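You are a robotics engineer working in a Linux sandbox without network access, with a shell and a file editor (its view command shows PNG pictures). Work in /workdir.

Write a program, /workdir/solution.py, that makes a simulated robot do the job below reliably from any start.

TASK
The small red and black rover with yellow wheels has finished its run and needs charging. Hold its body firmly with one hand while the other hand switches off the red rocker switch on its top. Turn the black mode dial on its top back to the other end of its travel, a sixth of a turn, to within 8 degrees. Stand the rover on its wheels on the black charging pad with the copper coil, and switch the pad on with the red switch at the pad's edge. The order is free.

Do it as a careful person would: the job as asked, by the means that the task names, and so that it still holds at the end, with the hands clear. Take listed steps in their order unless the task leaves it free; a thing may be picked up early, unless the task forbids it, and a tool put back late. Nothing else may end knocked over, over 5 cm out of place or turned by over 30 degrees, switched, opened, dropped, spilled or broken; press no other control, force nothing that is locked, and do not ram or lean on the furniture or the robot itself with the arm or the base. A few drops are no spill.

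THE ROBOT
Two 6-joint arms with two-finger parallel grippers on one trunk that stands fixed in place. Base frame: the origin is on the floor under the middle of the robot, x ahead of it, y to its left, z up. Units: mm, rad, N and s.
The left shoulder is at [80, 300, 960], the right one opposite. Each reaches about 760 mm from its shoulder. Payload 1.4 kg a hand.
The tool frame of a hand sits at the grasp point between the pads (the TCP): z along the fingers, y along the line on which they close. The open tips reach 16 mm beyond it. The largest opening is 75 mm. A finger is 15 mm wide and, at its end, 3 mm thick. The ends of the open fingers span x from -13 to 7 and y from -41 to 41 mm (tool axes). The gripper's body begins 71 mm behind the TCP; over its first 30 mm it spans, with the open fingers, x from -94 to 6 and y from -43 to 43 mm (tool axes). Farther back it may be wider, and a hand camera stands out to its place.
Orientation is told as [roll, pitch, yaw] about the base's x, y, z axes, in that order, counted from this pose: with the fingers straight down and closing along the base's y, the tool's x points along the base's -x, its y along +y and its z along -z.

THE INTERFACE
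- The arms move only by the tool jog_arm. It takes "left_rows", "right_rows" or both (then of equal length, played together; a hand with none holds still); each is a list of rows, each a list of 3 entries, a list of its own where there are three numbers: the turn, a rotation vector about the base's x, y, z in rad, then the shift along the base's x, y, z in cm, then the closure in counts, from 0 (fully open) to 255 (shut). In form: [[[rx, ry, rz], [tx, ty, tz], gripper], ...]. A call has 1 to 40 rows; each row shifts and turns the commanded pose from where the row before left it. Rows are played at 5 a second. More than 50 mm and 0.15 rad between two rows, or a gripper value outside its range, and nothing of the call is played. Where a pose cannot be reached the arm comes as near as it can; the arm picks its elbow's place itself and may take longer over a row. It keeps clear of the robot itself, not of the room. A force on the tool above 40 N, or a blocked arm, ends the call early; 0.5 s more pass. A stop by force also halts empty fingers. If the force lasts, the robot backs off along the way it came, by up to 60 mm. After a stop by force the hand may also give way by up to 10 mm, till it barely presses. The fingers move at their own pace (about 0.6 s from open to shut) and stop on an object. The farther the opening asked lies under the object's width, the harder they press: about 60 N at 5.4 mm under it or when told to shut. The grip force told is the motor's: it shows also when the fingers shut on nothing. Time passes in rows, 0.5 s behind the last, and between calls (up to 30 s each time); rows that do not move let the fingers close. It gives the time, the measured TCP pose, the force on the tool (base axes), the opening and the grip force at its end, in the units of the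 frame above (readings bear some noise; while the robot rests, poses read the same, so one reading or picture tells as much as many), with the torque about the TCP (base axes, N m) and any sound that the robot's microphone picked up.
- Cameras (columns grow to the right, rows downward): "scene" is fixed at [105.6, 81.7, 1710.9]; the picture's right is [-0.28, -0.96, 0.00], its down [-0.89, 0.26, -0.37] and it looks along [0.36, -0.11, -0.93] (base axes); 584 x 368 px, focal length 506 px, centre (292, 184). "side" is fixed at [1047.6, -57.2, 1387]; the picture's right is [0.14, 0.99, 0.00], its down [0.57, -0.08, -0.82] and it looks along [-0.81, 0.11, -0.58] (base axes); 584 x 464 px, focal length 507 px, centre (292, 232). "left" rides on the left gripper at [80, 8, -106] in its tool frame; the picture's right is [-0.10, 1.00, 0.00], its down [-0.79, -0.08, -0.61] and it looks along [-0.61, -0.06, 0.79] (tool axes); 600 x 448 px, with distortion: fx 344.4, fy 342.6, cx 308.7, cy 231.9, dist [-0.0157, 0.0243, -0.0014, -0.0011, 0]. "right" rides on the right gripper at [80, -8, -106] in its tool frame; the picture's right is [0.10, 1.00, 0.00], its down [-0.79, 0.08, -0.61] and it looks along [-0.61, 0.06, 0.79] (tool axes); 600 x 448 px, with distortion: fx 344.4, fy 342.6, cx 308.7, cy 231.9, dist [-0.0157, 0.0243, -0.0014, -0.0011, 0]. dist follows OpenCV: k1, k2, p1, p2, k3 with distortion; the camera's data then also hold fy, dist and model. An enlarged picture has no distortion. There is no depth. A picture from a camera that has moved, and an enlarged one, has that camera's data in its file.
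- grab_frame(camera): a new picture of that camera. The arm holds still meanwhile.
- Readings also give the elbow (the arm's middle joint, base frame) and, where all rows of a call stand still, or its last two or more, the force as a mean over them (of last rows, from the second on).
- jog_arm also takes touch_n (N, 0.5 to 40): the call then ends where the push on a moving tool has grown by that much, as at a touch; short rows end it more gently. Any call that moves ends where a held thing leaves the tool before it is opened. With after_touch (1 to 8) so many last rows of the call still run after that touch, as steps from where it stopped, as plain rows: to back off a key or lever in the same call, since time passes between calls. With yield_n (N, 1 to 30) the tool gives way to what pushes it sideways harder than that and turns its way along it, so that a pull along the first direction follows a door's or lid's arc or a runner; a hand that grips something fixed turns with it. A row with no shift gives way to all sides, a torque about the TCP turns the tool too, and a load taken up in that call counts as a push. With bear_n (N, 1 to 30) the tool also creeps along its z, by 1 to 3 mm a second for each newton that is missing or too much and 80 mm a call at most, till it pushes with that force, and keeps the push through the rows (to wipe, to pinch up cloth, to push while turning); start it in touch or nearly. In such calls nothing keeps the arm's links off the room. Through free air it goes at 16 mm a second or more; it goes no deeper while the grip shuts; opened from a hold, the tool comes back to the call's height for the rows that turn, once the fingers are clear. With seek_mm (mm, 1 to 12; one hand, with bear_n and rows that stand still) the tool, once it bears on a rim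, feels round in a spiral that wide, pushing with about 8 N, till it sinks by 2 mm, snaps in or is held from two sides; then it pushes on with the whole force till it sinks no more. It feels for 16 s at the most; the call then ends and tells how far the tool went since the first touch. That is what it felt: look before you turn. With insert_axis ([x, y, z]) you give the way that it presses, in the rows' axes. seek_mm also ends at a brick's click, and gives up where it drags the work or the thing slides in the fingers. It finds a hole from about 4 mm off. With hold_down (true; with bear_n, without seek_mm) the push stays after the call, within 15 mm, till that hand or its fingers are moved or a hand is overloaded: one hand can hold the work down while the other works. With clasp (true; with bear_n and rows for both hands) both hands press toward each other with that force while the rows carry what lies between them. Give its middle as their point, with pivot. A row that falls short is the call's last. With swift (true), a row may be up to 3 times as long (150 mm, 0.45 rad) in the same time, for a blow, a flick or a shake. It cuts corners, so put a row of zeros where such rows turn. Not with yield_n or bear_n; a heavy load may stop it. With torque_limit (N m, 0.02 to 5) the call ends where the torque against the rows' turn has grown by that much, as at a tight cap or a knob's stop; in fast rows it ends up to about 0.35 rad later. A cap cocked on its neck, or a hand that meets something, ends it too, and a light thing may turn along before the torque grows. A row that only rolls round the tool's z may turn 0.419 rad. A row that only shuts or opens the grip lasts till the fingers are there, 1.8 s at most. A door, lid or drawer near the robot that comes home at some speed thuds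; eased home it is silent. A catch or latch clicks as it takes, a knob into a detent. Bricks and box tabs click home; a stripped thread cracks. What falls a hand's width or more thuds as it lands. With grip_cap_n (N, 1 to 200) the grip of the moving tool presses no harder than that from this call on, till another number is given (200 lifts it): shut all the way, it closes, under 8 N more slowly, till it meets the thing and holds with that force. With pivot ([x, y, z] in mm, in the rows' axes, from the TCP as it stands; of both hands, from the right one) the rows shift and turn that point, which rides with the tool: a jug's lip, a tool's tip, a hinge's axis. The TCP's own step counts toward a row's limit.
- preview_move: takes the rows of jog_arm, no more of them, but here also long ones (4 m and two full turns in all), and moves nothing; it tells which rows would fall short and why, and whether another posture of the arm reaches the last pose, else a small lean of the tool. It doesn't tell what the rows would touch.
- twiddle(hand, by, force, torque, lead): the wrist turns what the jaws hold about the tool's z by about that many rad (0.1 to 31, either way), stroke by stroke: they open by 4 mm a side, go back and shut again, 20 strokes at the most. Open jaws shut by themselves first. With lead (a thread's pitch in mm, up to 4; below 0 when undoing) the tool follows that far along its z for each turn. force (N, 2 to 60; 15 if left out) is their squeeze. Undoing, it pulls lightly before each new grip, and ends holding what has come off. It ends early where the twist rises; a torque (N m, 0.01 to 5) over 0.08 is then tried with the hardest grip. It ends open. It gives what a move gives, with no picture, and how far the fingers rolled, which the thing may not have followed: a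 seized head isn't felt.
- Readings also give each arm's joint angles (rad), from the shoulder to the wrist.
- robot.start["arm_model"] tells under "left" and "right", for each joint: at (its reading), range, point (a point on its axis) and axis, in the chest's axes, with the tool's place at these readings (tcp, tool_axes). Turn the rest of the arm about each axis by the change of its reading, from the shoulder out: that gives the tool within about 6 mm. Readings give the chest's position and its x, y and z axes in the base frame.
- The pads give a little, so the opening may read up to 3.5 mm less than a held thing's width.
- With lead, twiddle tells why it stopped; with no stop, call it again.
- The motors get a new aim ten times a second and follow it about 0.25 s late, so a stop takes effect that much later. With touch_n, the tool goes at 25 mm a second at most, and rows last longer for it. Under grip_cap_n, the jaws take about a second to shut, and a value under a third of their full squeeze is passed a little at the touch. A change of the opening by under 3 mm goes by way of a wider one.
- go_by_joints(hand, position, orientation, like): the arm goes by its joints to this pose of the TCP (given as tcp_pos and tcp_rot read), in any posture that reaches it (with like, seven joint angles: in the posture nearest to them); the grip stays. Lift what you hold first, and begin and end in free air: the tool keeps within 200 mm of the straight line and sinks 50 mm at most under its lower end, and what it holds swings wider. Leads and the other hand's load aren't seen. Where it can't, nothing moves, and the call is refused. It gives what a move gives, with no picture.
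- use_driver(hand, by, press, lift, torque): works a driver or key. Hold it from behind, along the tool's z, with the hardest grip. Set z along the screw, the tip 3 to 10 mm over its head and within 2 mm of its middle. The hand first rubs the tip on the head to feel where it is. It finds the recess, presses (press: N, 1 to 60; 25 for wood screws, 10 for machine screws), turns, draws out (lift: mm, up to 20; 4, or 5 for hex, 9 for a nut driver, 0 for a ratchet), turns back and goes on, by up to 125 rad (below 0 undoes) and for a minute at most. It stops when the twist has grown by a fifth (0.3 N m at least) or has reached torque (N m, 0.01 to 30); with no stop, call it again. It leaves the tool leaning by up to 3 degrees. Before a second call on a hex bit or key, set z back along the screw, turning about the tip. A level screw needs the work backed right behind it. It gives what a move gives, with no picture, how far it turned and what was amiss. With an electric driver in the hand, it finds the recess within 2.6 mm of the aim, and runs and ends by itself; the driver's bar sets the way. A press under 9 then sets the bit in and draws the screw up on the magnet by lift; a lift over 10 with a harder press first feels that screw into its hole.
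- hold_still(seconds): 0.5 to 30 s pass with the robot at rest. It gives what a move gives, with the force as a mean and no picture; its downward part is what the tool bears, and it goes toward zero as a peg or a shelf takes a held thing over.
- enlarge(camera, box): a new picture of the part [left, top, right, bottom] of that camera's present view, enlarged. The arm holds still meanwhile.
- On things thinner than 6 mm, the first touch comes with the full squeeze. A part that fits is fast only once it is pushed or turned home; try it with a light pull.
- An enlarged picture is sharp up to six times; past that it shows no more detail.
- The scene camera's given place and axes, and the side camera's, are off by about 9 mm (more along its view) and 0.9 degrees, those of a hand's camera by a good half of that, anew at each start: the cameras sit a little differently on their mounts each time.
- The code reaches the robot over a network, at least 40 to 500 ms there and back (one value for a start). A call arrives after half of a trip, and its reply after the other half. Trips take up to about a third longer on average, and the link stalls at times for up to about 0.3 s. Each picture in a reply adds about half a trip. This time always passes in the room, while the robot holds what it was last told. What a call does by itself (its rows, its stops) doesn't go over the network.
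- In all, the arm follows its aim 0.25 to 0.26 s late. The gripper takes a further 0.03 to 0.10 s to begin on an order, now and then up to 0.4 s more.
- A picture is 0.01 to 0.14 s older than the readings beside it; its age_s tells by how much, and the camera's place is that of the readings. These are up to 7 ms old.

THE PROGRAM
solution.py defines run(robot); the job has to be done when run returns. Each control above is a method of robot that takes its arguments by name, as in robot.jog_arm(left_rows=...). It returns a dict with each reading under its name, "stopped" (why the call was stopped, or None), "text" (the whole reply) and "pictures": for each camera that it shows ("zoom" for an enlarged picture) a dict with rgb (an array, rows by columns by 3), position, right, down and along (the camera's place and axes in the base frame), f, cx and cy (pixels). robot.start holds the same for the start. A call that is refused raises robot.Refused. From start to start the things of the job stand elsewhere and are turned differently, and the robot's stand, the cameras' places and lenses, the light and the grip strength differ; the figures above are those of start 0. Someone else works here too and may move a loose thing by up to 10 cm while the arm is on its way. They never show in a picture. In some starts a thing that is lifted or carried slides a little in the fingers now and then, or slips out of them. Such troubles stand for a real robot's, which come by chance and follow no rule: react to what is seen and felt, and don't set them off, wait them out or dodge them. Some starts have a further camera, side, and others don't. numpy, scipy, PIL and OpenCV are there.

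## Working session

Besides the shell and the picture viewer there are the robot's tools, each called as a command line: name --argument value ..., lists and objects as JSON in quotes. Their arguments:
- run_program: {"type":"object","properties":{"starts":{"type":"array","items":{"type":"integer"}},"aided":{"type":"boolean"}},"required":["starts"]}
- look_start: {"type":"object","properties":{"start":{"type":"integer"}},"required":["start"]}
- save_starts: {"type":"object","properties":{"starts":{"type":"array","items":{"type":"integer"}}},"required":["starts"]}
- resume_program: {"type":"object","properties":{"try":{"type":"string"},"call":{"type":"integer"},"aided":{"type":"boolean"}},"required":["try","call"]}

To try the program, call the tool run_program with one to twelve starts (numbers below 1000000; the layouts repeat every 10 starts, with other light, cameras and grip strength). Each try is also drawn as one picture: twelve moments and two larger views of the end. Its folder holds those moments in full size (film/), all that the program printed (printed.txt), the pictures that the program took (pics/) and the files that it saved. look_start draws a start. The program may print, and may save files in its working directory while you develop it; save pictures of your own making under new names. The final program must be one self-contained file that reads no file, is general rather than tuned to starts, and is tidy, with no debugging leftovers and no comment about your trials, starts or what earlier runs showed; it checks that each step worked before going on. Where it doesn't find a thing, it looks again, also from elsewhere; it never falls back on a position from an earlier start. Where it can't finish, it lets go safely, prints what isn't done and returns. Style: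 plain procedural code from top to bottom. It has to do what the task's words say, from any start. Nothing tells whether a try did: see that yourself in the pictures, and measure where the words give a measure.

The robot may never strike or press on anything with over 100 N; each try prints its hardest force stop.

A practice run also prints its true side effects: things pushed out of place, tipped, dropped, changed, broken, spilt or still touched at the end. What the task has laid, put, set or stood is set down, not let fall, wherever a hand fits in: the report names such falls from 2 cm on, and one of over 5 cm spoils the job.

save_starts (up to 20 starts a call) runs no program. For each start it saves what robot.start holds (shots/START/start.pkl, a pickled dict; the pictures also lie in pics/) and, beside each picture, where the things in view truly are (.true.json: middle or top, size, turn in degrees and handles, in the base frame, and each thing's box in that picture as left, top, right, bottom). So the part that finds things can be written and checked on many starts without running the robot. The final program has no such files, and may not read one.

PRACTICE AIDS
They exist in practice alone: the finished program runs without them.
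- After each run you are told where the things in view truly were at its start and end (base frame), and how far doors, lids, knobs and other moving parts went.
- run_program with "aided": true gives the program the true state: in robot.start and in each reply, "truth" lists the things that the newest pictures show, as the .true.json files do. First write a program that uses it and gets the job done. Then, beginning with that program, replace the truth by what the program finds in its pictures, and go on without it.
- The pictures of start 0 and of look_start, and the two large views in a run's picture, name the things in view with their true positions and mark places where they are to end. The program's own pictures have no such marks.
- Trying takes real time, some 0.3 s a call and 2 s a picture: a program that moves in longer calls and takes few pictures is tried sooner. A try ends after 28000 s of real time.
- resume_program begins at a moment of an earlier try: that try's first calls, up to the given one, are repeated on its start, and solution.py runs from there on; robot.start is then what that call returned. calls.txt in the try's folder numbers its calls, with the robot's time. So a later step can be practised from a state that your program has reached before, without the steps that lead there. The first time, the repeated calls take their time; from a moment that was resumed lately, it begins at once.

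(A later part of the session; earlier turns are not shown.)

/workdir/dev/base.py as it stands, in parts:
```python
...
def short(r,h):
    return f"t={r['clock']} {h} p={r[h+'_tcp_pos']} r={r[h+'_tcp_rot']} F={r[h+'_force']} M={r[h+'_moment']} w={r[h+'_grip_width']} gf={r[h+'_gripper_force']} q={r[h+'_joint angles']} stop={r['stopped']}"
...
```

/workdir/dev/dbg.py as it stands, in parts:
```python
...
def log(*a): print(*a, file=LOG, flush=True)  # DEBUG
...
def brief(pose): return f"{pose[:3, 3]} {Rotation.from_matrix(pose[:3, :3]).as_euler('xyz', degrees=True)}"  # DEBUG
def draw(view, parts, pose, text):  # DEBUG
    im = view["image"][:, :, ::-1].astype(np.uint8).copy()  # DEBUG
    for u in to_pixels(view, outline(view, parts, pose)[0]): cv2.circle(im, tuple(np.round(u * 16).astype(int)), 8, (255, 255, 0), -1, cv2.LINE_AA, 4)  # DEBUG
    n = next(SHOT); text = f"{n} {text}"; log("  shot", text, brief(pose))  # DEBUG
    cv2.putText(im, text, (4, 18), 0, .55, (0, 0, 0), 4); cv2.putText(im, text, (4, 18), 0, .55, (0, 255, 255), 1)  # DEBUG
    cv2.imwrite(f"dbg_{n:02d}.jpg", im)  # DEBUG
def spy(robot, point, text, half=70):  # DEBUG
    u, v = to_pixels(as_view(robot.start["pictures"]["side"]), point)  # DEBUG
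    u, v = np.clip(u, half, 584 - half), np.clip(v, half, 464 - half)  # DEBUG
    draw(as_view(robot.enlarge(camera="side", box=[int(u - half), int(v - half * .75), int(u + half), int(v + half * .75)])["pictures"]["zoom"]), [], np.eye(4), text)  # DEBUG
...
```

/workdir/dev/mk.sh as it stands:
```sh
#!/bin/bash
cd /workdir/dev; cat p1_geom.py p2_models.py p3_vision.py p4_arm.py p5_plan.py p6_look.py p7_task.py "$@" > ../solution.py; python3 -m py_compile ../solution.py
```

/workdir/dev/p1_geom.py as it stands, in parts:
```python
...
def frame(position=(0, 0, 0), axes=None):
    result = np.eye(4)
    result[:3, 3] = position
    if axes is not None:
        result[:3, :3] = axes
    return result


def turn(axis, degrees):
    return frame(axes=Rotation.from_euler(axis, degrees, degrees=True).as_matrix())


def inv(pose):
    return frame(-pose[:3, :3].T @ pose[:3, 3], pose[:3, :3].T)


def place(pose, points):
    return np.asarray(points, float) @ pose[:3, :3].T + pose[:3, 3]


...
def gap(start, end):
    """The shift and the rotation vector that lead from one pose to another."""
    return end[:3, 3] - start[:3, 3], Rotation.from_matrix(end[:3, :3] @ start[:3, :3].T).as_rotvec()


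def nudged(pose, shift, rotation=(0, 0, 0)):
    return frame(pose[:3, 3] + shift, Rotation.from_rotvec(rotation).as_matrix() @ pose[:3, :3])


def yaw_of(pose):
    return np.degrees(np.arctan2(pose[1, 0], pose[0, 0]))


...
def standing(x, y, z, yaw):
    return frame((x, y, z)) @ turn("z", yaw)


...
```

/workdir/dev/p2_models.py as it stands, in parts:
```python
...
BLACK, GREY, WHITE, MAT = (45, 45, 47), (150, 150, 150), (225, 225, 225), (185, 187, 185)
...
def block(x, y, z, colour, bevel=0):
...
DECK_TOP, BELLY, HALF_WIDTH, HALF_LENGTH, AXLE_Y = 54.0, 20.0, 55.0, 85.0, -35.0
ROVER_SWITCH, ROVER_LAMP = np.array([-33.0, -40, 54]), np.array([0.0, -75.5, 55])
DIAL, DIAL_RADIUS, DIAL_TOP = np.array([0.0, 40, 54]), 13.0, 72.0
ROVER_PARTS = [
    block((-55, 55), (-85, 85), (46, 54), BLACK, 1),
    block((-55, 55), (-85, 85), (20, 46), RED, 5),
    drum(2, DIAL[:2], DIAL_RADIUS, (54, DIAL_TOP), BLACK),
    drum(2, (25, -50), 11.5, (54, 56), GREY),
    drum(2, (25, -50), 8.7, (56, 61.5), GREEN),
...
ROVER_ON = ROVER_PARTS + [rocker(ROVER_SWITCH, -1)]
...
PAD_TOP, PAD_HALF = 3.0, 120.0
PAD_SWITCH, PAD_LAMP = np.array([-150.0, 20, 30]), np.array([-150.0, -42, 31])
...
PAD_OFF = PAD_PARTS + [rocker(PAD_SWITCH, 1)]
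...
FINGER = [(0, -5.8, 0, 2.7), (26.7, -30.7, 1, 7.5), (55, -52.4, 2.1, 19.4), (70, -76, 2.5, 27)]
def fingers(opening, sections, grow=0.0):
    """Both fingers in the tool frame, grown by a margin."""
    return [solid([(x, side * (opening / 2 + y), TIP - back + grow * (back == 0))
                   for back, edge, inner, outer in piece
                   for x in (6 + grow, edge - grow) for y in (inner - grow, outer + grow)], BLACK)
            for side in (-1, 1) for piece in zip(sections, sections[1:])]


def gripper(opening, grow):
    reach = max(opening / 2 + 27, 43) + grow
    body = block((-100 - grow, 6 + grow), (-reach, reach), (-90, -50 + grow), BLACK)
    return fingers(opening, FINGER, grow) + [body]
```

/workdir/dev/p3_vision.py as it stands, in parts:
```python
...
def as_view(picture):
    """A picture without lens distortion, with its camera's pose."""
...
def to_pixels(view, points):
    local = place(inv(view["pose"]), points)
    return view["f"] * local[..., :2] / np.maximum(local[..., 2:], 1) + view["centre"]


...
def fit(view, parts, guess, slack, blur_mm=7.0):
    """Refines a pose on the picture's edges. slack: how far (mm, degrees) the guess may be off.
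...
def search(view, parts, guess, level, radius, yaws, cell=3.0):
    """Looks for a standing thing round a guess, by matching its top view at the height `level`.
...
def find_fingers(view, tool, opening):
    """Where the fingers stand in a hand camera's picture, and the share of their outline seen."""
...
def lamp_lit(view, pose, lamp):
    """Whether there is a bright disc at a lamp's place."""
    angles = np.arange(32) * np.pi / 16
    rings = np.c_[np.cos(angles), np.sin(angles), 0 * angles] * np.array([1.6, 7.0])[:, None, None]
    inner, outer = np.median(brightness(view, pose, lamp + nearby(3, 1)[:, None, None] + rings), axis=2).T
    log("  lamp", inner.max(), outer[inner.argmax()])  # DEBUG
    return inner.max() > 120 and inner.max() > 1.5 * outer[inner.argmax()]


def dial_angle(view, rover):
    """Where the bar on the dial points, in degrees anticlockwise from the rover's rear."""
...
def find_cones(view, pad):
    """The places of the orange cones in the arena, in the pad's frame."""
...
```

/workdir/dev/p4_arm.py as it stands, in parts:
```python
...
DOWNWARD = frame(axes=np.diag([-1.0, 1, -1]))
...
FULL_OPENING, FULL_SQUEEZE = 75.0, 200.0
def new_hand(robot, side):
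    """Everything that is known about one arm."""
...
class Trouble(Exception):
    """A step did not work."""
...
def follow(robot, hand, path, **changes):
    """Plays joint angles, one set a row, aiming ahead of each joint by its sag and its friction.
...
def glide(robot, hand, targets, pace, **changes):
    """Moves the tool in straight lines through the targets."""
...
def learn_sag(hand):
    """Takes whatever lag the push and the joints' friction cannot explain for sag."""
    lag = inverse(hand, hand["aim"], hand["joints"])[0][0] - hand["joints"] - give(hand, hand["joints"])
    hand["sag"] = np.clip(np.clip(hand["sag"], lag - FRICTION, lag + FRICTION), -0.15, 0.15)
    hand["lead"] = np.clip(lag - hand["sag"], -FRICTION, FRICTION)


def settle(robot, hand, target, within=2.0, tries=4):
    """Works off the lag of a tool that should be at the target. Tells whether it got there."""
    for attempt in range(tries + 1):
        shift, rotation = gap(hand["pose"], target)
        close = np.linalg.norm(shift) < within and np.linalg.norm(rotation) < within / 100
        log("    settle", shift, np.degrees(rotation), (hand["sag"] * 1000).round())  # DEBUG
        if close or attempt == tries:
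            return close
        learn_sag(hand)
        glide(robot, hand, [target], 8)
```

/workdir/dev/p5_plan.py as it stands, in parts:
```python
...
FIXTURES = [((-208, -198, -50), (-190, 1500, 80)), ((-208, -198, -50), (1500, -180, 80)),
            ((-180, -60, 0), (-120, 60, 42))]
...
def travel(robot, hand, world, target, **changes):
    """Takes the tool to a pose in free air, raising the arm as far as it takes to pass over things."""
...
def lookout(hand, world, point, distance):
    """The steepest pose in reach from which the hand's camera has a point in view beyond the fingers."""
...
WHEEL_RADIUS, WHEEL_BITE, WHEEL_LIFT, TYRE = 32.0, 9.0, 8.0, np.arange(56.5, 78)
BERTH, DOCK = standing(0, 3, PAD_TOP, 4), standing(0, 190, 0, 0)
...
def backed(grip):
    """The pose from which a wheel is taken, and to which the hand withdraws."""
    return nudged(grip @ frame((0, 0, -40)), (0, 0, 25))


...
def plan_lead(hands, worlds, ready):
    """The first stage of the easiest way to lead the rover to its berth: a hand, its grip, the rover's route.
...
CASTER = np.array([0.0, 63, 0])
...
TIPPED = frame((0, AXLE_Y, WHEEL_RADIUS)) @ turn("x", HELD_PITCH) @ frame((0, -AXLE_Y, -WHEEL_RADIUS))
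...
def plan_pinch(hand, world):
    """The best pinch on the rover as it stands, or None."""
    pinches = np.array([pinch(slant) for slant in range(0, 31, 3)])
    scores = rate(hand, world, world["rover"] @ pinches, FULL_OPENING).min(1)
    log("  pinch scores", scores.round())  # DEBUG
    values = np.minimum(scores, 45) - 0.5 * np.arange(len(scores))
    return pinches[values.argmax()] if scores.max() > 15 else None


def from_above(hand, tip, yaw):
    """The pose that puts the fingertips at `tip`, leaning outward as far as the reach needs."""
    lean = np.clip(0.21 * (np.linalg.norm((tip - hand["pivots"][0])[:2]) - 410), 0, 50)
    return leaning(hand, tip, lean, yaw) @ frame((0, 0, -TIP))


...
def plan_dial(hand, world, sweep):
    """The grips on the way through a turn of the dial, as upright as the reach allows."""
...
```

```bash
cd /workdir/dev; mkdir -p old; cp p*.py old/; sed -i 's/return inner.max() > 120 and inner.max() > 1.5 \* outer\[inner.argmax()\]/return inner.max() > max(160, outer[inner.argmax()] + 40)/' p3_vision.py
cat > p6_look.py <<'E'
# ---------------------------------------------------------------- finding the things

WORKSPACE = standing(540, 60, 780, 0)
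RIM_PARTS = [block(*np.transpose(box), MAT) for box in FIXTURES[:2]]


def picture(robot, camera):
    return as_view(robot.grab_frame(camera=camera)["pictures"][camera])


def hand_picture(robot, hand):
    """A view from a hand, placed in the frame of that hand's readings."""
    return dict(picture(robot, hand["side"]), pose=hand["pose"] @ hand["eye"],
                screens=[(gripper(hand["opening"], 3), hand["pose"])])


def close_up(robot, camera, view, point, radius):
    """An enlarged view of what lies within `radius` of a point."""
    size = np.array(view["image"].shape[1::-1])
    half = np.minimum(radius * view["f"] / np.linalg.norm(point - view["pose"][:3, 3]), size / 2)
    middle = np.clip(to_pixels(view, point), half, size - half)
    reply = robot.enlarge(camera=camera, box=np.r_[middle - half, middle + half].astype(int).tolist())
    return as_view(reply["pictures"]["zoom"])


def overviews(robot, hands):
    """Views of the arena, one by one: from each fixed camera, by its name, then from each hand held high."""
    for camera in ("scene", "side"):
        if camera in robot.start["pictures"]:
            yield camera, picture(robot, camera)
    for hand in hands:
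        resting = hand["pose"]
        glide(robot, hand, [frame((330, 60 + 100 * hand["sign"], 1120)) @ turn("y", -5) @ DOWNWARD], 25)
        view = hand_picture(robot, hand)
        glide(robot, hand, [resting], 25)
        yield None, view


def find_in_room(robot, camera, view, parts, expected, level, radius, **setting):
    """Finds a thing anywhere in an overview. Gives its pose, or None."""
    guesses = [pose for _, pose in search(view, parts, WORKSPACE, level, 450, range(0, 360, 6), 4.0)]
    for guess in guesses[:1] + expected + guesses[1:]:
        zoom = close_up(robot, camera, view, place(guess, (0, 0, level)), radius) if camera else view
        pose, share = fit(dict(zoom, **setting), parts, guess, (25, 2))
        draw(dict(zoom, **setting), parts, pose, f"{camera} {share:.2f}")  # DEBUG
        if share > 0.42:
            return pose
    return None


def survey(robot, hands, world):
    """Finds the pad, the rover and the cones."""
    expected = {name: [world[name]] if name in world else [] for name in ("pad", "rover")}
    for camera, view in overviews(robot, hands):
        screens = view["screens"] + [(ROVER_PARTS, pose) for pose in expected["rover"]]
        pad = find_in_room(robot, camera, view, PAD_OFF, expected["pad"], PAD_TOP, 210, screens=screens)
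        if pad is None:
            continue
        rover = find_in_room(robot, camera, view, ROVER_ON, expected["rover"], DECK_TOP, 125, pad=pad)
        if rover is not None:
            offset = inv(pad) @ rover
            world["pad"] = standing(*pad[:3, 3], yaw_of(pad))
            world["rover"] = world["pad"] @ standing(*offset[:2, 3], 0, yaw_of(offset))
            world["cones"] = find_cones(view, pad)
            log("survey pad", brief(world["pad"]), "rover", brief(offset), world["cones"])  # DEBUG
            return
    raise Trouble("the rover or the pad is not in sight")


def park(robot, hand, world):
    """Opens the hand and takes it up and aside, out of the fixed cameras' view."""
    target = standing(300, 560 * hand["sign"], 960, 45 * hand["sign"]) @ DOWNWARD
    if np.linalg.norm(gap(hand["pose"], target)[0]) < 30:
        return
    if "rover" in world:
        travel(robot, hand, world, target, gape=FULL_OPENING)
    else:
        glide(robot, hand, [nudged(hand["pose"], (0, 0, max(0, 960 - hand["pose"][2, 3]))), target], 30)


def calibrate(robot, hand):
    """Finds where a parked hand's camera sits, by the dark fingers that it sees against several backgrounds."""
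    lightest, best = as_view(robot.start["pictures"][hand["side"]])["image"], 0.5
    for _ in range(4):
        view = picture(robot, hand["side"])
        lightest = np.maximum(lightest, view["image"])
        tool, share = find_fingers(dict(view, image=lightest), hand["pose"], hand["opening"])
        draw(dict(view, image=lightest), fingers(75, FINGER[:3]), tool, f"fingers {share:.2f}")  # DEBUG
        if share > best:
            hand["eye"], best = inv(tool) @ view["pose"], share
        if share > 0.8:
            return
        glide(robot, hand, [nudged(hand["pose"], (40, -70 * hand["sign"], 10), (0, 0, -0.3 * hand["sign"]))], 25)
    if "eye" not in hand:
        raise Trouble(f"the {hand['side']} camera does not show its fingers")


def shifted(world, name, pose, view):
    """The world moved as a whole, so that the named thing comes to the pose that it has in a view."""
    move = pose @ inv(world[name])
    return dict(world, pad=move @ world["pad"], rover=move @ world["rover"], view=view)


def hand_view(robot, hand, world, name):
    """A view of the rover or the pad from a hand, with what may hide them."""
    view = hand_picture(robot, hand)
    view["screens"].append((RIM_PARTS, world["pad"]))
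    if name == "pad":
        view["screens"].append((ROVER_PARTS, world["rover"]))
    else:
        view["pad"] = world["pad"]
    if "holder" in world:
        view["screens"].append((gripper(DECK_TOP - BELLY, 4), world["rover"] @ world["holder"]))
    return view


def look(robot, hand, world, name):
    """Finds the rover or the pad with a hand's camera. Gives the world in the frame of that hand's readings."""
    view, guess = hand_view(robot, hand, world, name), world[name]
    parts, level = (PAD_OFF, 20) if name == "pad" else (ROVER_ON, DECK_TOP)
    starts = [guess] + [pose for _, pose in search(view, parts, guess, level, 60, range(-12, 13, 4))]
    fits = [fit(view, parts, start, (20, 6), 10) for start in starts]
    pose, share = max(fits, key=lambda item: item[1])
    draw(view, parts, pose, f"look {share:.2f} " + " ".join(f"{s:.2f}" for _, s in fits))  # DEBUG
    log("  off", *[np.round(v, 1) for v in (gap(guess, pose)[0], np.degrees(gap(guess, pose)[1]))])  # DEBUG
    shift, rotation = gap(guess, pose)
    if share < 0.4 or np.linalg.norm(shift[:2]) > 45 or np.linalg.norm(rotation) > 0.25:
        raise Trouble(f"the {name} is not where it was seen before")
    return shifted(world, name, pose, view)


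def look_again(robot, hand, world, name):
    """Refines the place of the rover or the pad from near by."""
    view, parts = hand_view(robot, hand, world, name), PAD_OFF if name == "pad" else ROVER_ON
    pose, share = fit(view, parts, world[name], (8, 2), 6)
    draw(view, parts, pose, f"again {share:.2f}")  # DEBUG
    log("  off", *[np.round(v, 1) for v in (gap(world[name], pose)[0], np.degrees(gap(world[name], pose)[1]))])  # DEBUG
    if share < 0.33:
        raise Trouble(f"the {name} is not where it was seen before")
    return shifted(world, name, pose, view)


def look_over(robot, hand, world, name, point):
    """Takes a hand to where its camera sees a point of the rover or the pad from above, and looks."""
    travel(robot, hand, world, lookout(hand, world, place(world[name], point), 270))
    return look(robot, hand, world, name)


E
cat > p7_task.py <<'E'
# ---------------------------------------------------------------- the steps of the job

DECK = (0, 0, DECK_TOP)
BODY, DIAL_STOP = DECK_TOP - BELLY, 30.0
NO_PUSH = np.zeros(6)


def upward(newtons):
    return np.array([0, 0, newtons, 0, 0, 0.0])


def set_gape(robot, hand, gape, rows=4):
    """Changes the opening where the hand stands."""
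    hand["gape"] = gape
    follow(robot, hand, [hand["joints"]] * rows)


def go(robot, hand, targets, pace, within=2.0, **changes):
    """Moves the tool through free air and brings it to rest at the last target."""
    glide(robot, hand, targets, pace, **changes)
    settle(robot, hand, targets[-1], within, 4)


def enter(robot, hand, target, within):
    """Moves the open fingers round a thing, without forcing them."""
    glide(robot, hand, [target], 6)
    settle(robot, hand, target, within, 2)
    if np.linalg.norm(gap(hand["pose"], target)[0]) > 8:
        raise Trouble(f"something is in the way of the {hand['side']} fingers")


def haul(robot, hand, targets):
    """Moves a hand that drags the rover, aiming beyond the last target by as much as it falls short."""
    glide(robot, hand, targets, 8)
    beyond = np.zeros(3)
    for _ in range(3):
        miss = gap(hand["pose"], targets[-1])[0]
        log("    haul", miss, np.degrees(gap(hand["pose"], targets[-1])[1]))  # DEBUG
        if np.linalg.norm(miss) < 4:
            break
        beyond = np.clip(beyond + miss, -25, 25)
        glide(robot, hand, [nudged(targets[-1], beyond)], 4)


def choose_lead(robot, hands, world):
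    """Looks at the rover with the hand that is to lead it. Gives that hand, its grip, the route and its world."""
    worlds = {hand["side"]: world for hand in hands}
    looker = min(hands, key=lambda hand: np.linalg.norm(hand["pivots"][0] - world["rover"][:3, 3]))
    for _ in range(3):
        worlds[looker["side"]] = look_over(robot, looker, world, "rover", DECK)
        hand, grip, route = plan_lead(hands, worlds, looker)
        if hand is looker:
            return hand, grip, route, worlds[hand["side"]]
        park(robot, looker, world)
        looker = hand
    raise Trouble("neither hand gets at the rover")


def lead_rover(robot, hands, world):
    """Takes a wheel and rolls the rover toward the middle of the pad, as far as that grip allows."""
    hand, grip, route, local = choose_lead(robot, hands, world)
    travel(robot, hand, local, local["rover"] @ backed(grip))
    seen = look_again(robot, hand, local, "rover")["rover"]
    level = standing(*seen[:3, 3], yaw_of(seen))
    try:
        go(robot, hand, [seen @ grip @ frame((0, 0, -34))], 8, 2.5)
        enter(robot, hand, seen @ grip, 2.5)
        set_gape(robot, hand, 2 * WHEEL_RADIUS - 8)
        if not 2 * WHEEL_RADIUS - 6 < hand["opening"] < 2 * WHEEL_RADIUS + 3:
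            raise Trouble("the fingers missed the wheel")
        held = inv(level) @ hand["pose"]
        lifted = [level @ pose @ frame((0, 0, WHEEL_LIFT)) @ held for pose in route]
        glide(robot, hand, lifted[:1], 3, push=upward(1.5))
        for first in range(1, len(route), 5):
            haul(robot, hand, lifted[first:first + 5])
            world["rover"] = world["rover"] @ inv(route[first - 1]) @ route[first:first + 5][-1]
            if hand["opening"] < 2 * WHEEL_RADIUS - 6:
                raise Trouble("the wheel slipped from the fingers")
        spy(robot, (level @ route[-1])[:3, 3], "led", 90)  # DEBUG
        glide(robot, hand, [nudged(hand["pose"], (0, 0, -WHEEL_LIFT - 2))], 3, push=NO_PUSH)
    finally:
        set_gape(robot, hand, FULL_OPENING)
        glide(robot, hand, [hand["pose"] @ frame((0, 0, -30)), backed(hand["pose"])], 8, push=NO_PUSH)


def press(robot, hand, over):
    """Presses on the spot under `over` with the shut fingertips, harder and harder. Tells whether it clicked."""
    hand["clicked"] = False
    try:
        go(robot, hand, [nudged(over, (0, 0, 8))], 8, 1.5)
        spy(robot, over[:3, 3], "over", 45)  # DEBUG
        for newtons in (2, 5, 8, 12):
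            glide(robot, hand, [nudged(over, (0, 0, -2))], 3, push=upward(-newtons))
            log("    press", newtons, gap(over, hand["pose"])[0])  # DEBUG
            if hand["clicked"]:
                break
    finally:
        glide(robot, hand, [nudged(hand["pose"], (0, 0, 10))], 3, push=NO_PUSH)
        glide(robot, hand, [nudged(over, (0, 0, 40))], 10)
    return hand["clicked"]


def set_rocker(robot, hand, local, name, on, holder=None):
    """Switches the rover or the pad on or off, and checks it by its lamp. Gives the world as last seen."""
    switch, lamp = (PAD_SWITCH, PAD_LAMP) if name == "pad" else (ROVER_SWITCH, ROVER_LAMP)
    spot = switch + (0, 9 if on else -9, 10)
    over = lambda: from_above(hand, place(local[name], spot), yaw_of(local[name]))
    go(robot, hand, [nudged(over(), (0, 0, 40))], 15, 4, gape=0)
    local = look_again(robot, hand, local, name)
    for attempt in range(3):
        if holder:
            check_hold(robot, holder)
        clicked = press(robot, hand, over())
        local = look_again(robot, hand, local, name)
        if lamp_lit(local["view"], local[name], lamp) == on and (clicked or attempt):
            return local
    raise Trouble(f"the {name}'s switch does not give way")


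def over_dial(robot, hand, local, sweep):
    """Brings the half-open hand over the start of a turn of the dial, and looks. Gives the world and the turn."""
    arc = plan_dial(hand, local, sweep)
    go(robot, hand, [local["rover"] @ frame((0, 0, 45)) @ arc[0]], 12, 4, gape=44)
    return look_again(robot, hand, local, "rover"), arc


def turn_dial(robot, hand, rover, arc):
    """Takes the dial in a grip so light that it slips at the dial's stop, and turns it."""
    try:
        go(robot, hand, [rover @ frame((0, 0, 20)) @ arc[0]], 8)
        enter(robot, hand, rover @ arc[0], 1.5)
        spy(robot, place(rover, DIAL), "round dial", 45)  # DEBUG
        hand["squeeze"] = 10
        set_gape(robot, hand, 2 * DIAL_RADIUS - 8, 7)
        if abs(hand["opening"] - 2 * DIAL_RADIUS) < 4:
            glide(robot, hand, list(rover @ arc[1:]), 14)
        log("    turned", *[np.round(v, 1) for v in (gap(hand["pose"], rover @ arc[-1])[0], np.degrees(gap(hand["pose"], rover @ arc[-1])[1]))])  # DEBUG
    finally:
        hand["squeeze"] = FULL_SQUEEZE
        set_gape(robot, hand, 44)
        glide(robot, hand, [nudged(hand["pose"], 40 * rover[:3, 2])], 8)


def set_dial(robot, hand, local, notes):
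    """Turns the dial till its bar points to the end at which it did not stand at first."""
    for _ in range(4):
        local, _ = over_dial(robot, hand, local, 2 * DIAL_STOP + 6)
        angle = dial_angle(local["view"], local["rover"])
        miss = notes.setdefault("dial's goal", -np.copysign(DIAL_STOP, angle)) - angle
        if abs(miss) < 5:
            return
        local, arc = over_dial(robot, hand, local, miss + np.copysign(6, miss))
        turn_dial(robot, hand, local["rover"], arc)
    raise Trouble("the dial does not turn to its end")


def check_hold(robot, hand):
    """Makes sure that the hand has the rover's body firmly between its fingers."""
    set_gape(robot, hand, BODY - 9)
    if abs(hand["opening"] - BODY) > 5 or hand["grip force"] < 20:
        raise Trouble("the fingers do not hold the rover's body")


def hold_and_set(robot, hands, world, todo, notes):
    """Holds the rover's body with the left hand while the right one works its switch and its dial."""
    left, right = hands
    travel(robot, left, world, world["rover"] @ plan_pinch(left, world)[0])
    local = look(robot, left, world, "rover")
    poses = plan_pinch(left, local)
    go(robot, left, [nudged(local["rover"] @ poses[1], (0, 0, 25))], 10, 3)
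    above, behind, inside, holding = look_again(robot, left, local, "rover")["rover"] @ poses
    held = dict(world, rover=world["rover"] @ TIPPED, holder=inv(TIPPED) @ poses[3])
    try:
        go(robot, left, [behind], 6)
        enter(robot, left, inside, 2)
        spy(robot, place(local["rover"], CASTER), "inside", 70)  # DEBUG
        glide(robot, left, [holding], 4, gape=BODY + 2, push=upward(1.5))
        check_hold(robot, left)
        log("    holding", *[np.round(v, 1) for v in (gap(left["pose"], holding)[0], np.degrees(gap(left["pose"], holding)[1]))])  # DEBUG
        spy(robot, place(local["rover"], CASTER), "holding", 70)  # DEBUG
        local = look_over(robot, right, held, "rover", DECK)
        if SWITCH_OFF in todo:
            local = set_rocker(robot, right, local, "rover", False, left)
            todo.remove(SWITCH_OFF)
        set_dial(robot, right, local, notes)
        todo.remove(TURN_DIAL)
    finally:
        park(robot, right, held)
        set_gape(robot, left, max(left["gape"], BODY + 3), 2)
        glide(robot, left, [inside], 4, gape=FULL_OPENING, push=NO_PUSH)
        glide(robot, left, [behind, above], 8)


def on_pad(world, within):
    offset = inv(world["pad"] @ BERTH) @ world["rover"]
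    return np.linalg.norm(offset[:2, 3]) < within and abs(yaw_of(offset)) < within


STAND_ON_PAD, SWITCH_OFF = "standing the rover on the pad", "switching the rover off"
TURN_DIAL, SWITCH_ON = "turning the dial back", "switching the pad on"
ROUNDS = 14


def run(robot):
    hands = [new_hand(robot, side) for side in ("left", "right")]
    world, notes, todo = {}, {}, {STAND_ON_PAD, SWITCH_OFF, TURN_DIAL, SWITCH_ON}
    for number in range(ROUNDS + 1):
        try:
            for hand in hands:
                if "eye" not in hand:
                    park(robot, hand, world)
                    calibrate(robot, hand)
                park(robot, hand, world)
            todo.add(STAND_ON_PAD)
            survey(robot, hands, world)
            if on_pad(world, 10 + number):
                todo.remove(STAND_ON_PAD)
            if not todo or number == ROUNDS:
                break
            log("ROUND", number, todo)  # DEBUG
            if STAND_ON_PAD in todo:
                lead_rover(robot, hands, world)
            elif TURN_DIAL in todo:
                hold_and_set(robot, hands, world, todo, notes)
            else:
                local = look_over(robot, hands[1], world, "pad", PAD_SWITCH)
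                set_rocker(robot, hands[1], local, "pad", True)
                todo.remove(SWITCH_ON)
        except (Trouble, robot.Refused) as trouble:
            print(f"A step failed: {trouble}.")
            log("TROUBLE", trouble)  # DEBUG
    print("Not done: " + ", ".join(sorted(todo)) if todo else "The rover is off, its dial is back, and it is charging.")
E
python3 - <<'E'
p='/workdir/dev/p4_arm.py'; s=open(p).read()
old=s[s.index('def settle('):]
new='''def settle(robot, hand, target, within, tries):
    """Works off the lag of a tool that should be at the target."""
    for _ in range(tries):
        shift, rotation = gap(hand["pose"], target)
        log("    settle", shift, np.degrees(rotation), (hand["sag"] * 1000).round())  # DEBUG
        if np.linalg.norm(shift) < within and np.linalg.norm(rotation) < within / 100:
            return
        learn_sag(hand)
        glide(robot, hand, [target], 8)
    log("    unsettled", gap(hand["pose"], target)[0], np.degrees(gap(hand["pose"], target)[1]))  # DEBUG


'''
open(p,'w').write(s.replace(old,new))
p='/workdir/dev/p5_plan.py'; s=open(p).read()
s=s.replace('"""The best pinch on the rover as it stands, or None."""','"""The best pinch on the rover as it stands."""')
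s=s.replace('''    return pinches[values.argmax()] if scores.max() > 15 else None''','''    if scores.max() < 5:
        raise Trouble("there is no room to hold the rover")
    return pinches[values.argmax()]''')
open(p,'w').write(s)
p='/workdir/dev/dbg.py'; s=open(p).read()
s=s.replace('''def spy(robot, point, text, half=70):  # DEBUG
''','''def spy(robot, point, text, half=70):  # DEBUG
    if "side" not in robot.start["pictures"]: return  # DEBUG
''')
open(p,'w').write(s)
E
./mk.sh dbg.py; cat > lg.sh <<'E'
#!/bin/bash
# brief log of runs
for d in "$@"; do echo "== $d"; grep -E "ROUND|TROUBLE|survey|plan|shot [0-9]+ (look|again|fingers)|off|lamp|dial -?[0-9]|press|holding \[|unsettled" $d/log.txt | cut -c1-130; done
E
chmod +x lg.sh
```

```text
(no output)
```

run_program --starts '[0,4]'

```text
start 0: the program ran to its end; ended at 648 s after 279 calls; force stops 0; side effects: none; picture: runs/017_start0/film.png
truly, at the start (base frame, mm): rover middle [476.0, 116.0, 807.0], turned 30.0 degrees; rover power switch middle [465.0, 70.0, 836.0], turned to 12.0 degrees (shut -12.0, open 12.0); rover mode dial middle [453.0, 155.0, 844.0], turned to 60.0 degrees (shut 0.0, open 60.0); charging pad plate top [530.0, -100.0, 783.0], turned 0.0 degrees; charging pad power switch middle [380.0, -81.0, 812.0], turned to -12.0 degrees (shut -12.0, open 12.0); marker cone middle [392.0, 450.0, 824.0], turned 51.0 degrees; rover left wheel middle [550.0, 124.0, 812.0], turned to 0.0 degrees (shut 0.0, open 360.0); rover go button middle [520.0, 90.0, 838.0], slid to -0.0 (shut 0.0, open 3.0); rover right wheel middle [432.0, 56.0, 812.0], turned to 0.0 degrees (shut 0.0, open 360.0)
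truly, at the end (base frame, mm): rover middle [535.0, -117.0, 810.0], turned 6.0 degrees; rover power switch middle [506.0, -156.0, 839.0], turned to -12.0 degrees (shut -12.0, open 12.0); rover mode dial middle [531.0, -72.0, 847.0], turned to 0.0 degrees (shut 0.0, open 60.0); charging pad plate top [530.0, -100.0, 783.0], turned 0.0 degrees; charging pad power switch middle [380.0, -79.0, 812.0], turned to 12.0 degrees (shut -12.0, open 12.0); marker cone middle [392.0, 450.0, 824.0], turned 51.0 degrees
truly, parts that move: rover power switch turns from -12 (shut) to 12 (open) degrees: 12 at the start, -12 to 12 on the way, -12 at the end; rover mode dial turns from 0 (shut) to 60 (open) degrees: 60 at the start, -0 to 60 on the way, 0 at the end; charging pad power switch turns from -12 (shut) to 12 (open) degrees: -12 at the start, -12 to 12 on the way, 12 at the end; rover left wheel turns from 0 (shut) to 360 (open) degrees: 0 at the start, -0.2 to 288 on the way, 286 at the end; rover go button slides from 0 (shut) to 3 (open) mm: -0 at the start, -0 to -0 on the way, -0 at the end; rover right wheel turns from 0 (shut) to 360 (open) degrees: 0 at the start, -0.3 to 152.6 on the way, 133 at the end
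The rover is off, its dial is back, and it is charging.

start 4: the program ran to its end; ended at 386 s after 185 calls; force stops 0; side effects: none; picture: runs/017_start4/film.png
truly, at the start (base frame, mm): rover middle [507.0, 74.0, 807.0], turned -20.0 degrees; rover power switch middle [464.0, 53.0, 836.0], turned to 12.0 degrees (shut -12.0, open 12.0); rover mode dial middle [523.0, 116.0, 844.0], turned to 60.0 degrees (shut 0.0, open 60.0); charging pad plate top [580.0, -150.0, 783.0], turned 0.0 degrees; charging pad power switch middle [430.0, -131.0, 812.0], turned to -12.0 degrees (shut -12.0, open 12.0); marker cone middle [510.0, 400.0, 824.0], turned 51.0 degrees; rover right wheel middle [433.0, 69.0, 812.0], turned to 0.0 degrees (shut 0.0, open 360.0); rover go button middle [515.0, 23.0, 838.0], slid to -0.0 (shut 0.0, open 3.0); rover left wheel middle [560.0, 22.0, 812.0], turned to 0.0 degrees (shut 0.0, open 360.0)
truly, at the end (base frame, mm): rover middle [578.0, -153.0, 810.0], turned 5.0 degrees; rover power switch middle [548.0, -190.0, 839.0], turned to -12.0 degrees (shut -12.0, open 12.0); rover mode dial middle [574.0, -107.0, 847.0], turned to 0.0 degrees (shut 0.0, open 60.0); charging pad plate top [580.0, -150.0, 783.0], turned 0.0 degrees; charging pad power switch middle [430.0, -129.0, 812.0], turned to 12.0 degrees (shut -12.0, open 12.0); marker cone middle [510.0, 400.0, 824.0], turned 51.0 degrees; rover right wheel middle [512.0, -188.0, 815.0], turned to 14.0 degrees (shut 0.0, open 360.0)
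truly, parts that move: rover power switch turns from -12 (shut) to 12 (open) degrees: 12 at the start, -12 to 12 on the way, -12 at the end; rover mode dial turns from 0 (shut) to 60 (open) degrees: 60 at the start, -0 to 60 on the way, 0 at the end; charging pad power switch turns from -12 (shut) to 12 (open) degrees: -12 at the start, -12 to 12 on the way, 12 at the end; rover right wheel turns from 0 (shut) to 360 (open) degrees: 0 at the start, -2.9 to 17.8 on the way, 14 at the end; rover go button slides from 0 (shut) to 3 (open) mm: -0 at the start, -0 to -0 on the way, -0 at the end; rover left wheel turns from 0 (shut) to 360 (open) degrees: 0 at the start, -5.9 to 300.9 on the way, 300.9 at the end
The rover is off, its dial is back, and it is charging.
```

```bash
cd /workdir; dev/lg.sh runs/017_start0 runs/017_start4
```

```text
== runs/017_start0
  shot 0 fingers 0.96 [298.1 562.3 958.9] [ 179.8   -0.1 -135.2]
  shot 1 fingers 0.99 [ 292.4 -562.2  962.6] [-179.8   -0.8  134.8]
survey pad [ 532.8 -103.2  776.5] [ 0.   0.  -0.2] rover [-56.8 220.9  -1.1] [ 0.4  0.3 30.3] [array([-140.4,  549.2])]
ROUND 0 {'switching the pad on', 'standing the rover on the pad', 'switching the rover off', 'turning the dial back'}
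  shot 4 look 0.72 0.72 0.72 [482.5 124.5 781.6] [ 0.9 -3.2 32.7]
  off [5.9 6.7 5.1] [ 2.5 -2.3  2.6]
  plan right [-82.1 -35.   38.8] [  0. -15.   0.] to [0. 3. 4.] score 27 effort 3.5
  shot 5 look 0.81 0.81 0.80 [474.  121.3 781.2] [-1.2  0.2 31.4]
  off [-2.6  3.4  4.7] [-1.1 -0.5  1.3]
  plan right [-79.6 -35.   38.6] [  0. -20.   0.] to [0. 3. 4.] score 20 effort 3.9
  shot 6 again 0.72 [473.7 123.4 780.9] [-0.5  0.2 31.7]
  off [-0.3  2.1 -0.3] [0.6 0.4 0.3]
survey pad [ 533.6 -103.7  774.5] [ 0.   0.  -0.1] rover [-1.1 60.5  4.3] [-1.7  0.5 11. ] [array([-139.7,  550.4])]
ROUND 1 {'switching the pad on', 'standing the rover on the pad', 'switching the rover off', 'turning the dial back'}
  shot 10 look 0.79 0.78 0.79 [529.  -39.9 781.4] [-3.4  0.3 12.4]
  off [-3.7  3.3  6.9] [-3.4 -0.4  1.5]
  plan right [-82.1 -35.   38.8] [  0. -15.   0.] to [0. 3. 4.] score 27 effort 2.4
  shot 11 again 0.75 [529.1 -37.7 780.8] [-2.7  0.7 12.3]
  off [ 0.1  2.2 -0.6] [ 0.6  0.5 -0. ]
    unsettled [-0.3  0.3  0.7] [ 0.1  0.  -0.1]
survey pad [ 533.6 -103.7  774.2] [ 0.   0.  -0.1] rover [-2.9 60.9  5.1] [-1.6  0.3 11.8] [array([-139.5,  550.3])]
ROUND 2 {'switching the pad on', 'standing the rover on the pad', 'switching the rover off', 'turning the dial back'}
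  shot 15 look 0.78 0.78 0.78 [526.9 -40.4 781.2] [-3.4  0.6 13. ]
  off [-4.   2.5  7. ] [-3.4 -0.2  1.3]
  plan right [-82.1 -35.   38.8] [  0. -15.   0.] to [0. 3. 4.] score 27 effort 2.4
  shot 16 again 0.74 [527.2 -37.7 780.8] [-2.7  0.7 13. ]
  off [ 0.3  2.7 -0.4] [0.6 0.3 0. ]
    unsettled [ 0.1 -0.  -0. ] [ 0.1 -0.2 -0.2]
survey pad [ 533.5 -103.7  774.4] [ 0.   0.  -0.1] rover [-3.2 60.8  4.8] [-1.7  0.2 12.3] [array([-139.5,  550.8])]
ROUND 3 {'switching the pad on', 'standing the rover on the pad', 'switching the rover off', 'turning the dial back'}
  shot 20 look 0.77 0.77 0.77 [526.7 -40.4 781.5] [-3.5  0.5 13.5]
  off [-3.8  2.5  7.2] [-3.5 -0.3  1.3]
  plan right [-82.1 -35.   38.8] [  0. -15.   0.] to [0. 3. 4.] score 27 effort 2.4
  shot 21 again 0.73 [526.8 -37.5 780.8] [-2.7  0.6 13.5]
  off [ 0.1  2.8 -0.7] [ 0.7  0.3 -0. ]
survey pad [ 533.6 -103.7  774.4] [ 0.   0.  -0.1] rover [-4.1 60.9  4.9] [-1.7  0.1 13. ] [array([-139.6,  550.9])]
ROUND 4 {'switching the pad on', 'standing the rover on the pad', 'switching the rover off', 'turning the dial back'}
  shot 25 look 0.77 0.77 0.77 [525.6 -39.8 781.4] [-3.3  0.6 14.2]
  off [-4.   2.9  7.1] [-3.4 -0.2  1.3]
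  plan right [-82.1 -35.   38.8] [  0. -15.   0.] to [0. 3. 4.] score 27 effort 2.4
  shot 26 again 0.74 [525.9 -37.4 780.8] [-2.7  0.6 14.3]
  off [ 0.3  2.5 -0.6] [0.6 0.2 0.1]
survey pad [ 533.6 -103.7  774.3] [ 0.   0.  -0.1] rover [-5.4 60.9  4.7] [-1.7  0.3 13. ] [array([-139.5,  550.8])]
ROUND 5 {'switching the pad on', 'standing the rover on the pad', 'switching the rover off', 'turning the dial back'}
  shot 30 look 0.78 0.78 0.78 [524.  -39.9 781. ] [-3.2  0.7 14.3]
  off [-4.3  2.8  6.6] [-3.3 -0.1  1.5]
  plan right [-82.1 -35.   38.8] [  0. -15.   0.] to [0. 3. 4.] score 27 effort 2.4
  shot 31 again 0.75 [524.4 -37.6 780.8] [-2.7  0.7 14.3]
  off [ 0.4  2.3 -0.2] [ 0.4  0.2 -0. ]
    unsettled [0.4 0.7 1.1] [ 0.4 -0.   0.1]
survey pad [ 533.6 -103.7  774.3] [ 0.   0.  -0.1] rover [-7.7 61.   4.8] [-1.6  0.3 12.8] [array([-139.6,  550.5])]
ROUND 6 {'switching the pad on', 'standing the rover on the pad', 'switching the rover off', 'turning the dial back'}
  shot 35 look 0.77 0.77 0.77 [522.2 -39.5 781.4] [-3.4  0.5 14. ]
  off [-3.9  3.3  7.1] [-3.4 -0.3  1.4]
  plan right [-82.1 -35.   38.8] [  0. -15.   0.] to [0. 3. 4.] score 25 effort 2.6
  shot 36 again 0.75 [522.5 -37.3 781. ] [-2.7  0.7 14. ]
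  off [ 0.3  2.2 -0.4] [0.6 0.4 0. ]
survey pad [ 533.6 -103.7  774.3] [ 0.   0.  -0.1] rover [-9.  60.9  5. ] [-1.7  0.3 12.5] [array([-139.7,  551. ])]
ROUND 7 {'switching the pad on', 'standing the rover on the pad', 'switching the rover off', 'turning the dial back'}
  shot 40 look 0.77 0.77 0.77 [521.  -39.8 781.6] [-3.5  0.6 13.7]
  off [-3.8  3.   7.3] [-3.5 -0.2  1.4]
  plan right [-82.1 -35.   38.8] [  0. -15.   0.] to [0. 3. 4.] score 24 effort 2.8
  shot 41 again 0.78 [521.4 -37.5 781. ] [-2.7  0.7 13.8]
  off [ 0.4  2.3 -0.6] [0.7 0.3 0. ]
survey pad [ 533.6 -103.7  774.4] [ 0.   0.  -0.1] rover [-8.3 61.   4.6] [-1.8  0.2 13.3] [array([-139.6,  550.4])]
ROUND 8 {'switching the pad on', 'standing the rover on the pad', 'switching the rover off', 'turning the dial back'}
  shot 45 look 0.76 0.75 0.76 [521.1 -39.4 781.2] [-3.4  0.6 14.6]
  off [-4.3  3.2  6.8] [-3.4 -0.2  1.4]
  plan right [-82.1 -35.   38.8] [  0. -15.   0.] to [0. 3. 4.] score 24 effort 2.7
  shot 46 again 0.73 [521.6 -37.2 780.8] [-2.6  0.7 14.6]
  off [ 0.5  2.2 -0.3] [ 0.7  0.3 -0. ]
survey pad [ 533.2 -103.4  775.6] [ 0.   0.  -0.1] rover [  3.6 -14.9   5. ] [0.7 0.3 7.1] [array([-138.5,  550.1])]
ROUND 9 {'switching the pad on', 'switching the rover off', 'turning the dial back'}
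  shot 50 look 0.78 0.78 0.78 [ 539.7 -126.6  780.3] [1.1 0.4 9.4]
  off [ 2.9 -8.2  4.6] [1.  0.6 2.4]
  shot 51 again 0.44 [ 541.7 -133.3  781.2] [ 0.1 -0.5  8.2]
  off [ 2.  -6.7  0.9] [-0.8 -1.1 -1.1]
    unsettled [-1.7  0.2 -2.4] [0.3 0.6 0.1]
    holding [ 1.9  6.6 -1.5] [ 0.3 -1.1  0. ]
  shot 53 holding [0. 0. 0.] [0. 0. 0.]
  shot 54 look 0.88 0.88 0.88 [ 533.2 -113.   786. ] [6.5 0.6 8.1]
  off [-2.9 -0.1  3.1] [-4.6  0.   1.2]
  shot 55 again 0.76 [ 533.6 -114.9  785.6] [6.7 0.  7.8]
  off [ 0.4 -1.9 -0.4] [ 0.3 -0.5 -0.3]
    unsettled [-0.9 -0.6 -2.8] [-0.   0.2 -0.1]
    press 2 [-2.  -1.8 -3.5]
  shot 57 again 0.71 [ 533.1 -113.3  787. ] [7.2 0.1 8.2]
  off [-0.5  1.6  1.4] [0.5 0.2 0.3]
  lamp 88.24089 53.814125
  shot 58 again 0.75 [ 536.1 -113.3  785.5] [ 7.4 -0.3  8.7]
  off [ 2.9  0.  -1.5] [ 0.3 -0.4  0.5]
  dial -30.0 173.08221
  shot 59 again 0.73 [ 537.6 -114.5  786.2] [ 7.5 -0.7  8.6]
  off [ 1.5 -1.3  0.7] [ 0.2 -0.3 -0.1]
  shot 61 again 0.75 [ 536.5 -113.6  785.6] [ 7.4 -0.4  8.6]
  off [-1.1  0.9 -0.6] [-0.1  0.2  0. ]
  dial 29.0 170.81926
survey pad [ 533.2 -103.4  775.2] [ 0.   0.  -0.1] rover [  2.8 -10.9   6.9] [0.8 0.5 6.4] [array([-139.2,  548.8])]
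ROUND 10 {'switching the pad on'}
  shot 64 look 0.95 0.95 0.95 0.95 0.95 [527.9 -95.  777.1] [-0.6  0.8  2. ]
  off [-5.4  8.4  1.8] [-0.6  0.8  2.1]
  shot 65 again 0.88 [531.9 -96.5 777.7] [-0.2  0.7  1.7]
  off [ 4.1 -1.6  0.6] [ 0.4 -0.1 -0.3]
    press 2 [-0.1  1.3 -3.6]
  shot 67 again 0.85 [531.5 -96.1 778. ] [-0.6  0.9  1.8]
  off [-0.4  0.4  0.3] [-0.3  0.2  0.1]
  lamp 254.77295 89.15625
survey pad [ 533.4 -103.4  775. ] [ 0.   0.  -0.2] rover [  2.6 -10.9   7. ] [1.2 0.5 6.4] [array([-138.9,  551.9])]
== runs/017_start4
  shot 0 fingers 0.83 [302.7 557.  957.5] [-179.4   -0.5 -134.7]
  shot 1 fingers 1.00 [ 306.7 -559.8  958.7] [179.6  -0.3 135. ]
survey pad [ 590.5 -149.6  779.6] [0.  0.  0.9] rover [-71.6 228.3   2. ] [ -0.8   0.4 -20.3] [array([-69.2, 546.2])]
ROUND 0 {'standing the rover on the pad', 'switching the rover off', 'turning the dial back', 'switching the pad on'}
  shot 4 look 0.83 0.83 0.83 [500.2  80.6 773.5] [ -1.9   3.1 -21.1]
  off [-15.1   3.   -6.1] [-0.7  3.5 -1.7]
  plan left [ 70.9 -35.   38.3] [  0. -25.   0.] to [-70. 290.  20.] score 33 effort 6.6
  shot 5 again 0.53 [505.   82.  780.6] [ -1.9   4.9 -20.1]
  off [4.8 1.4 7.1] [0.6 1.8 1. ]
    unsettled [ 2.5 -1.7 -3.5] [0.1 0.4 0.1]
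survey pad [ 590.5 -149.6  779.4] [0.  0.  0.9] rover [-79.7 299.7  -1. ] [ 0.   0.2 21. ] [array([-69.2, 546.3])]
ROUND 1 {'standing the rover on the pad', 'switching the rover off', 'turning the dial back', 'switching the pad on'}
  shot 9 look 0.82 0.82 0.82 [490.2 148.7 774.3] [ 1.2  3.6 20.6]
  off [-15.8  -0.1  -5.1] [-0.2  3.8 -1.4]
  plan left [ 70.9 -35.   38.3] [  0. -25.   0.] to [-70. 290.  20.] score 33 effort 6.3
  shot 10 again 0.63 [496.2 151.3 778.8] [ 0.5  3.2 20.4]
  off [6.  2.6 4.5] [-0.5 -0.6 -0.1]
    unsettled [-6.7 -2.7 12.3] [-0.   0.7 -0.4]
    unsettled [-2.9 -2.2  4.8] [-0.2  0.4 -0.1]
survey pad [ 590.5 -149.6  779.4] [0.  0.  0.9] rover [-78.5 284.2  -0.9] [-0.1  0.2 20.8] [array([-69.2, 546.3])]
ROUND 2 {'standing the rover on the pad', 'switching the rover off', 'turning the dial back', 'switching the pad on'}
  shot 14 look 0.82 0.82 0.82 [492.9 133.7 773.4] [ 0.9  3.3 20.2]
  off [-14.6   0.4  -6. ] [-0.4  3.4 -1.5]
  plan left [ 70.9 -35.   38.3] [  0. -25.   0.] to [-70. 290.  20.] score 33 effort 6.3
  shot 15 again 0.63 [498.  136.3 779.3] [ 0.5  3.1 20.1]
  off [5.1 2.6 5.9] [-0.2 -0.3 -0.1]
    unsettled [-10.8  -5.3  17.5] [ 0.   1.4 -0.9]
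    unsettled [-4.4 -1.9  5.8] [ 0.   0.7 -0.6]
survey pad [ 590.5 -149.6  779.4] [0.  0.  0.9] rover [-74.7 281.   -0.9] [-0.1  0.2 19.9] [array([-69.2, 546.3])]
ROUND 3 {'standing the rover on the pad', 'switching the rover off', 'turning the dial back', 'switching the pad on'}
  shot 19 look 0.81 0.81 0.81 [494.7 130.9 772.8] [ 1.   3.5 19.1]
  off [-16.6   0.7  -6.6] [-0.3  3.6 -1.7]
  plan right [-83.9 -36.1  38.5] [ 10.6 -19.7  -3.6] to [0. 3. 4.] score 17 effort 5.7
  shot 20 look 0.71 0.70 0.71 [507.3 136.8 783.7] [-0.1 -1.2 20.7]
  off [-4.1  6.7  4.3] [ 0.4 -1.1 -0.1]
  plan right [-83.9 -36.1  38.5] [ 10.6 -19.7  -3.6] to [0. 3. 4.] score 17 effort 5.1
  shot 21 again 0.72 [507.1 136.  783.2] [ 0.3 -0.8 20.7]
  off [-0.1 -0.8 -0.5] [ 0.2  0.5 -0. ]
survey pad [ 590.4 -149.6  779. ] [0.  0.  0.9] rover [-1.4 -0.8 -2.8] [-2.2  0.8  5.3] [array([-69.2, 546.3])]
ROUND 4 {'switching the rover off', 'turning the dial back', 'switching the pad on'}
  shot 25 look 0.65 0.65 0.64 [ 578.1 -147.5  777.7] [-0.1  1.9  3.9]
  off [-11.    2.9  -1.3] [-0.3  1.8 -2.4]
  shot 26 again 0.51 [ 582.4 -147.3  780.3] [0.  2.1 4.1]
  off [4.3 0.3 2.6] [0.1 0.2 0.3]
    holding [-0.2  3.2  0.1] [-0.2 -0.2 -0. ]
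  shot 28 holding [0. 0. 0.] [0. 0. 0.]
  shot 29 look 0.85 0.85 0.85 [ 581.  -145.3  789.9] [ 9.6 -0.8  6.4]
  off [-7.5 -0.3  3.7] [-1.3 -0.9  0.1]
  shot 30 again 0.64 [ 579.9 -147.2  790. ] [ 9.8 -0.7  6.2]
  off [-1.1 -1.9  0.1] [ 0.2  0.1 -0.1]
    press 2 [-2.8 -2.  -3.1]
  shot 32 again 0.64 [ 579.7 -147.7  791.1] [10.1 -0.5  6.4]
  off [-0.2 -0.5  1.1] [0.3 0.1 0.1]
  lamp 88.640625 53.907555
  shot 33 again 0.58 [ 583.2 -146.1  789.4] [10.4 -1.5  7. ]
  off [ 3.6  1.6 -1.7] [ 0.4 -0.9  0.6]
  dial -30.0 140.6383
  shot 34 again 0.65 [ 582.1 -148.5  790.2] [11.  -1.2  6.7]
  off [-1.1 -2.4  0.8] [ 0.6  0.4 -0.4]
  shot 36 again 0.63 [ 580.4 -147.   789.7] [10.9 -1.3  6.7]
  off [-1.7  1.5 -0.5] [-0.1 -0.1  0. ]
  dial 30.0 160.0186
survey pad [ 590.5 -149.6  779.1] [0.  0.  0.9] rover [-2.3  0.7 -1.9] [-1.3  0.7  4.9] [array([-69.5, 546.1])]
ROUND 5 {'switching the pad on'}
  shot 40 look 0.88 0.87 0.87 0.88 0.87 [ 581.9 -142.5  779.9] [-0.1 -0.9  1.3]
  off [-8.6  7.1  0.8] [-0.  -0.9  0.4]
  shot 41 again 0.83 [ 582.1 -144.5  779.7] [ 0.4 -0.8  1.3]
  off [ 0.2 -2.  -0.2] [ 0.4  0.2 -0. ]
    press 2 [ 1.3  1.3 -3. ]
  shot 43 again 0.80 [ 582.5 -146.6  779.8] [ 0.  -0.2  0.9]
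  off [ 0.4 -2.2  0. ] [-0.4  0.6 -0.3]
  lamp 253.79605 76.31267
survey pad [ 590.5 -149.6  779.1] [0.  0.  0.8] rover [-2.3  0.7 -1.9] [-1.1  0.6  4.9] [array([-70.1, 546.8])]
```

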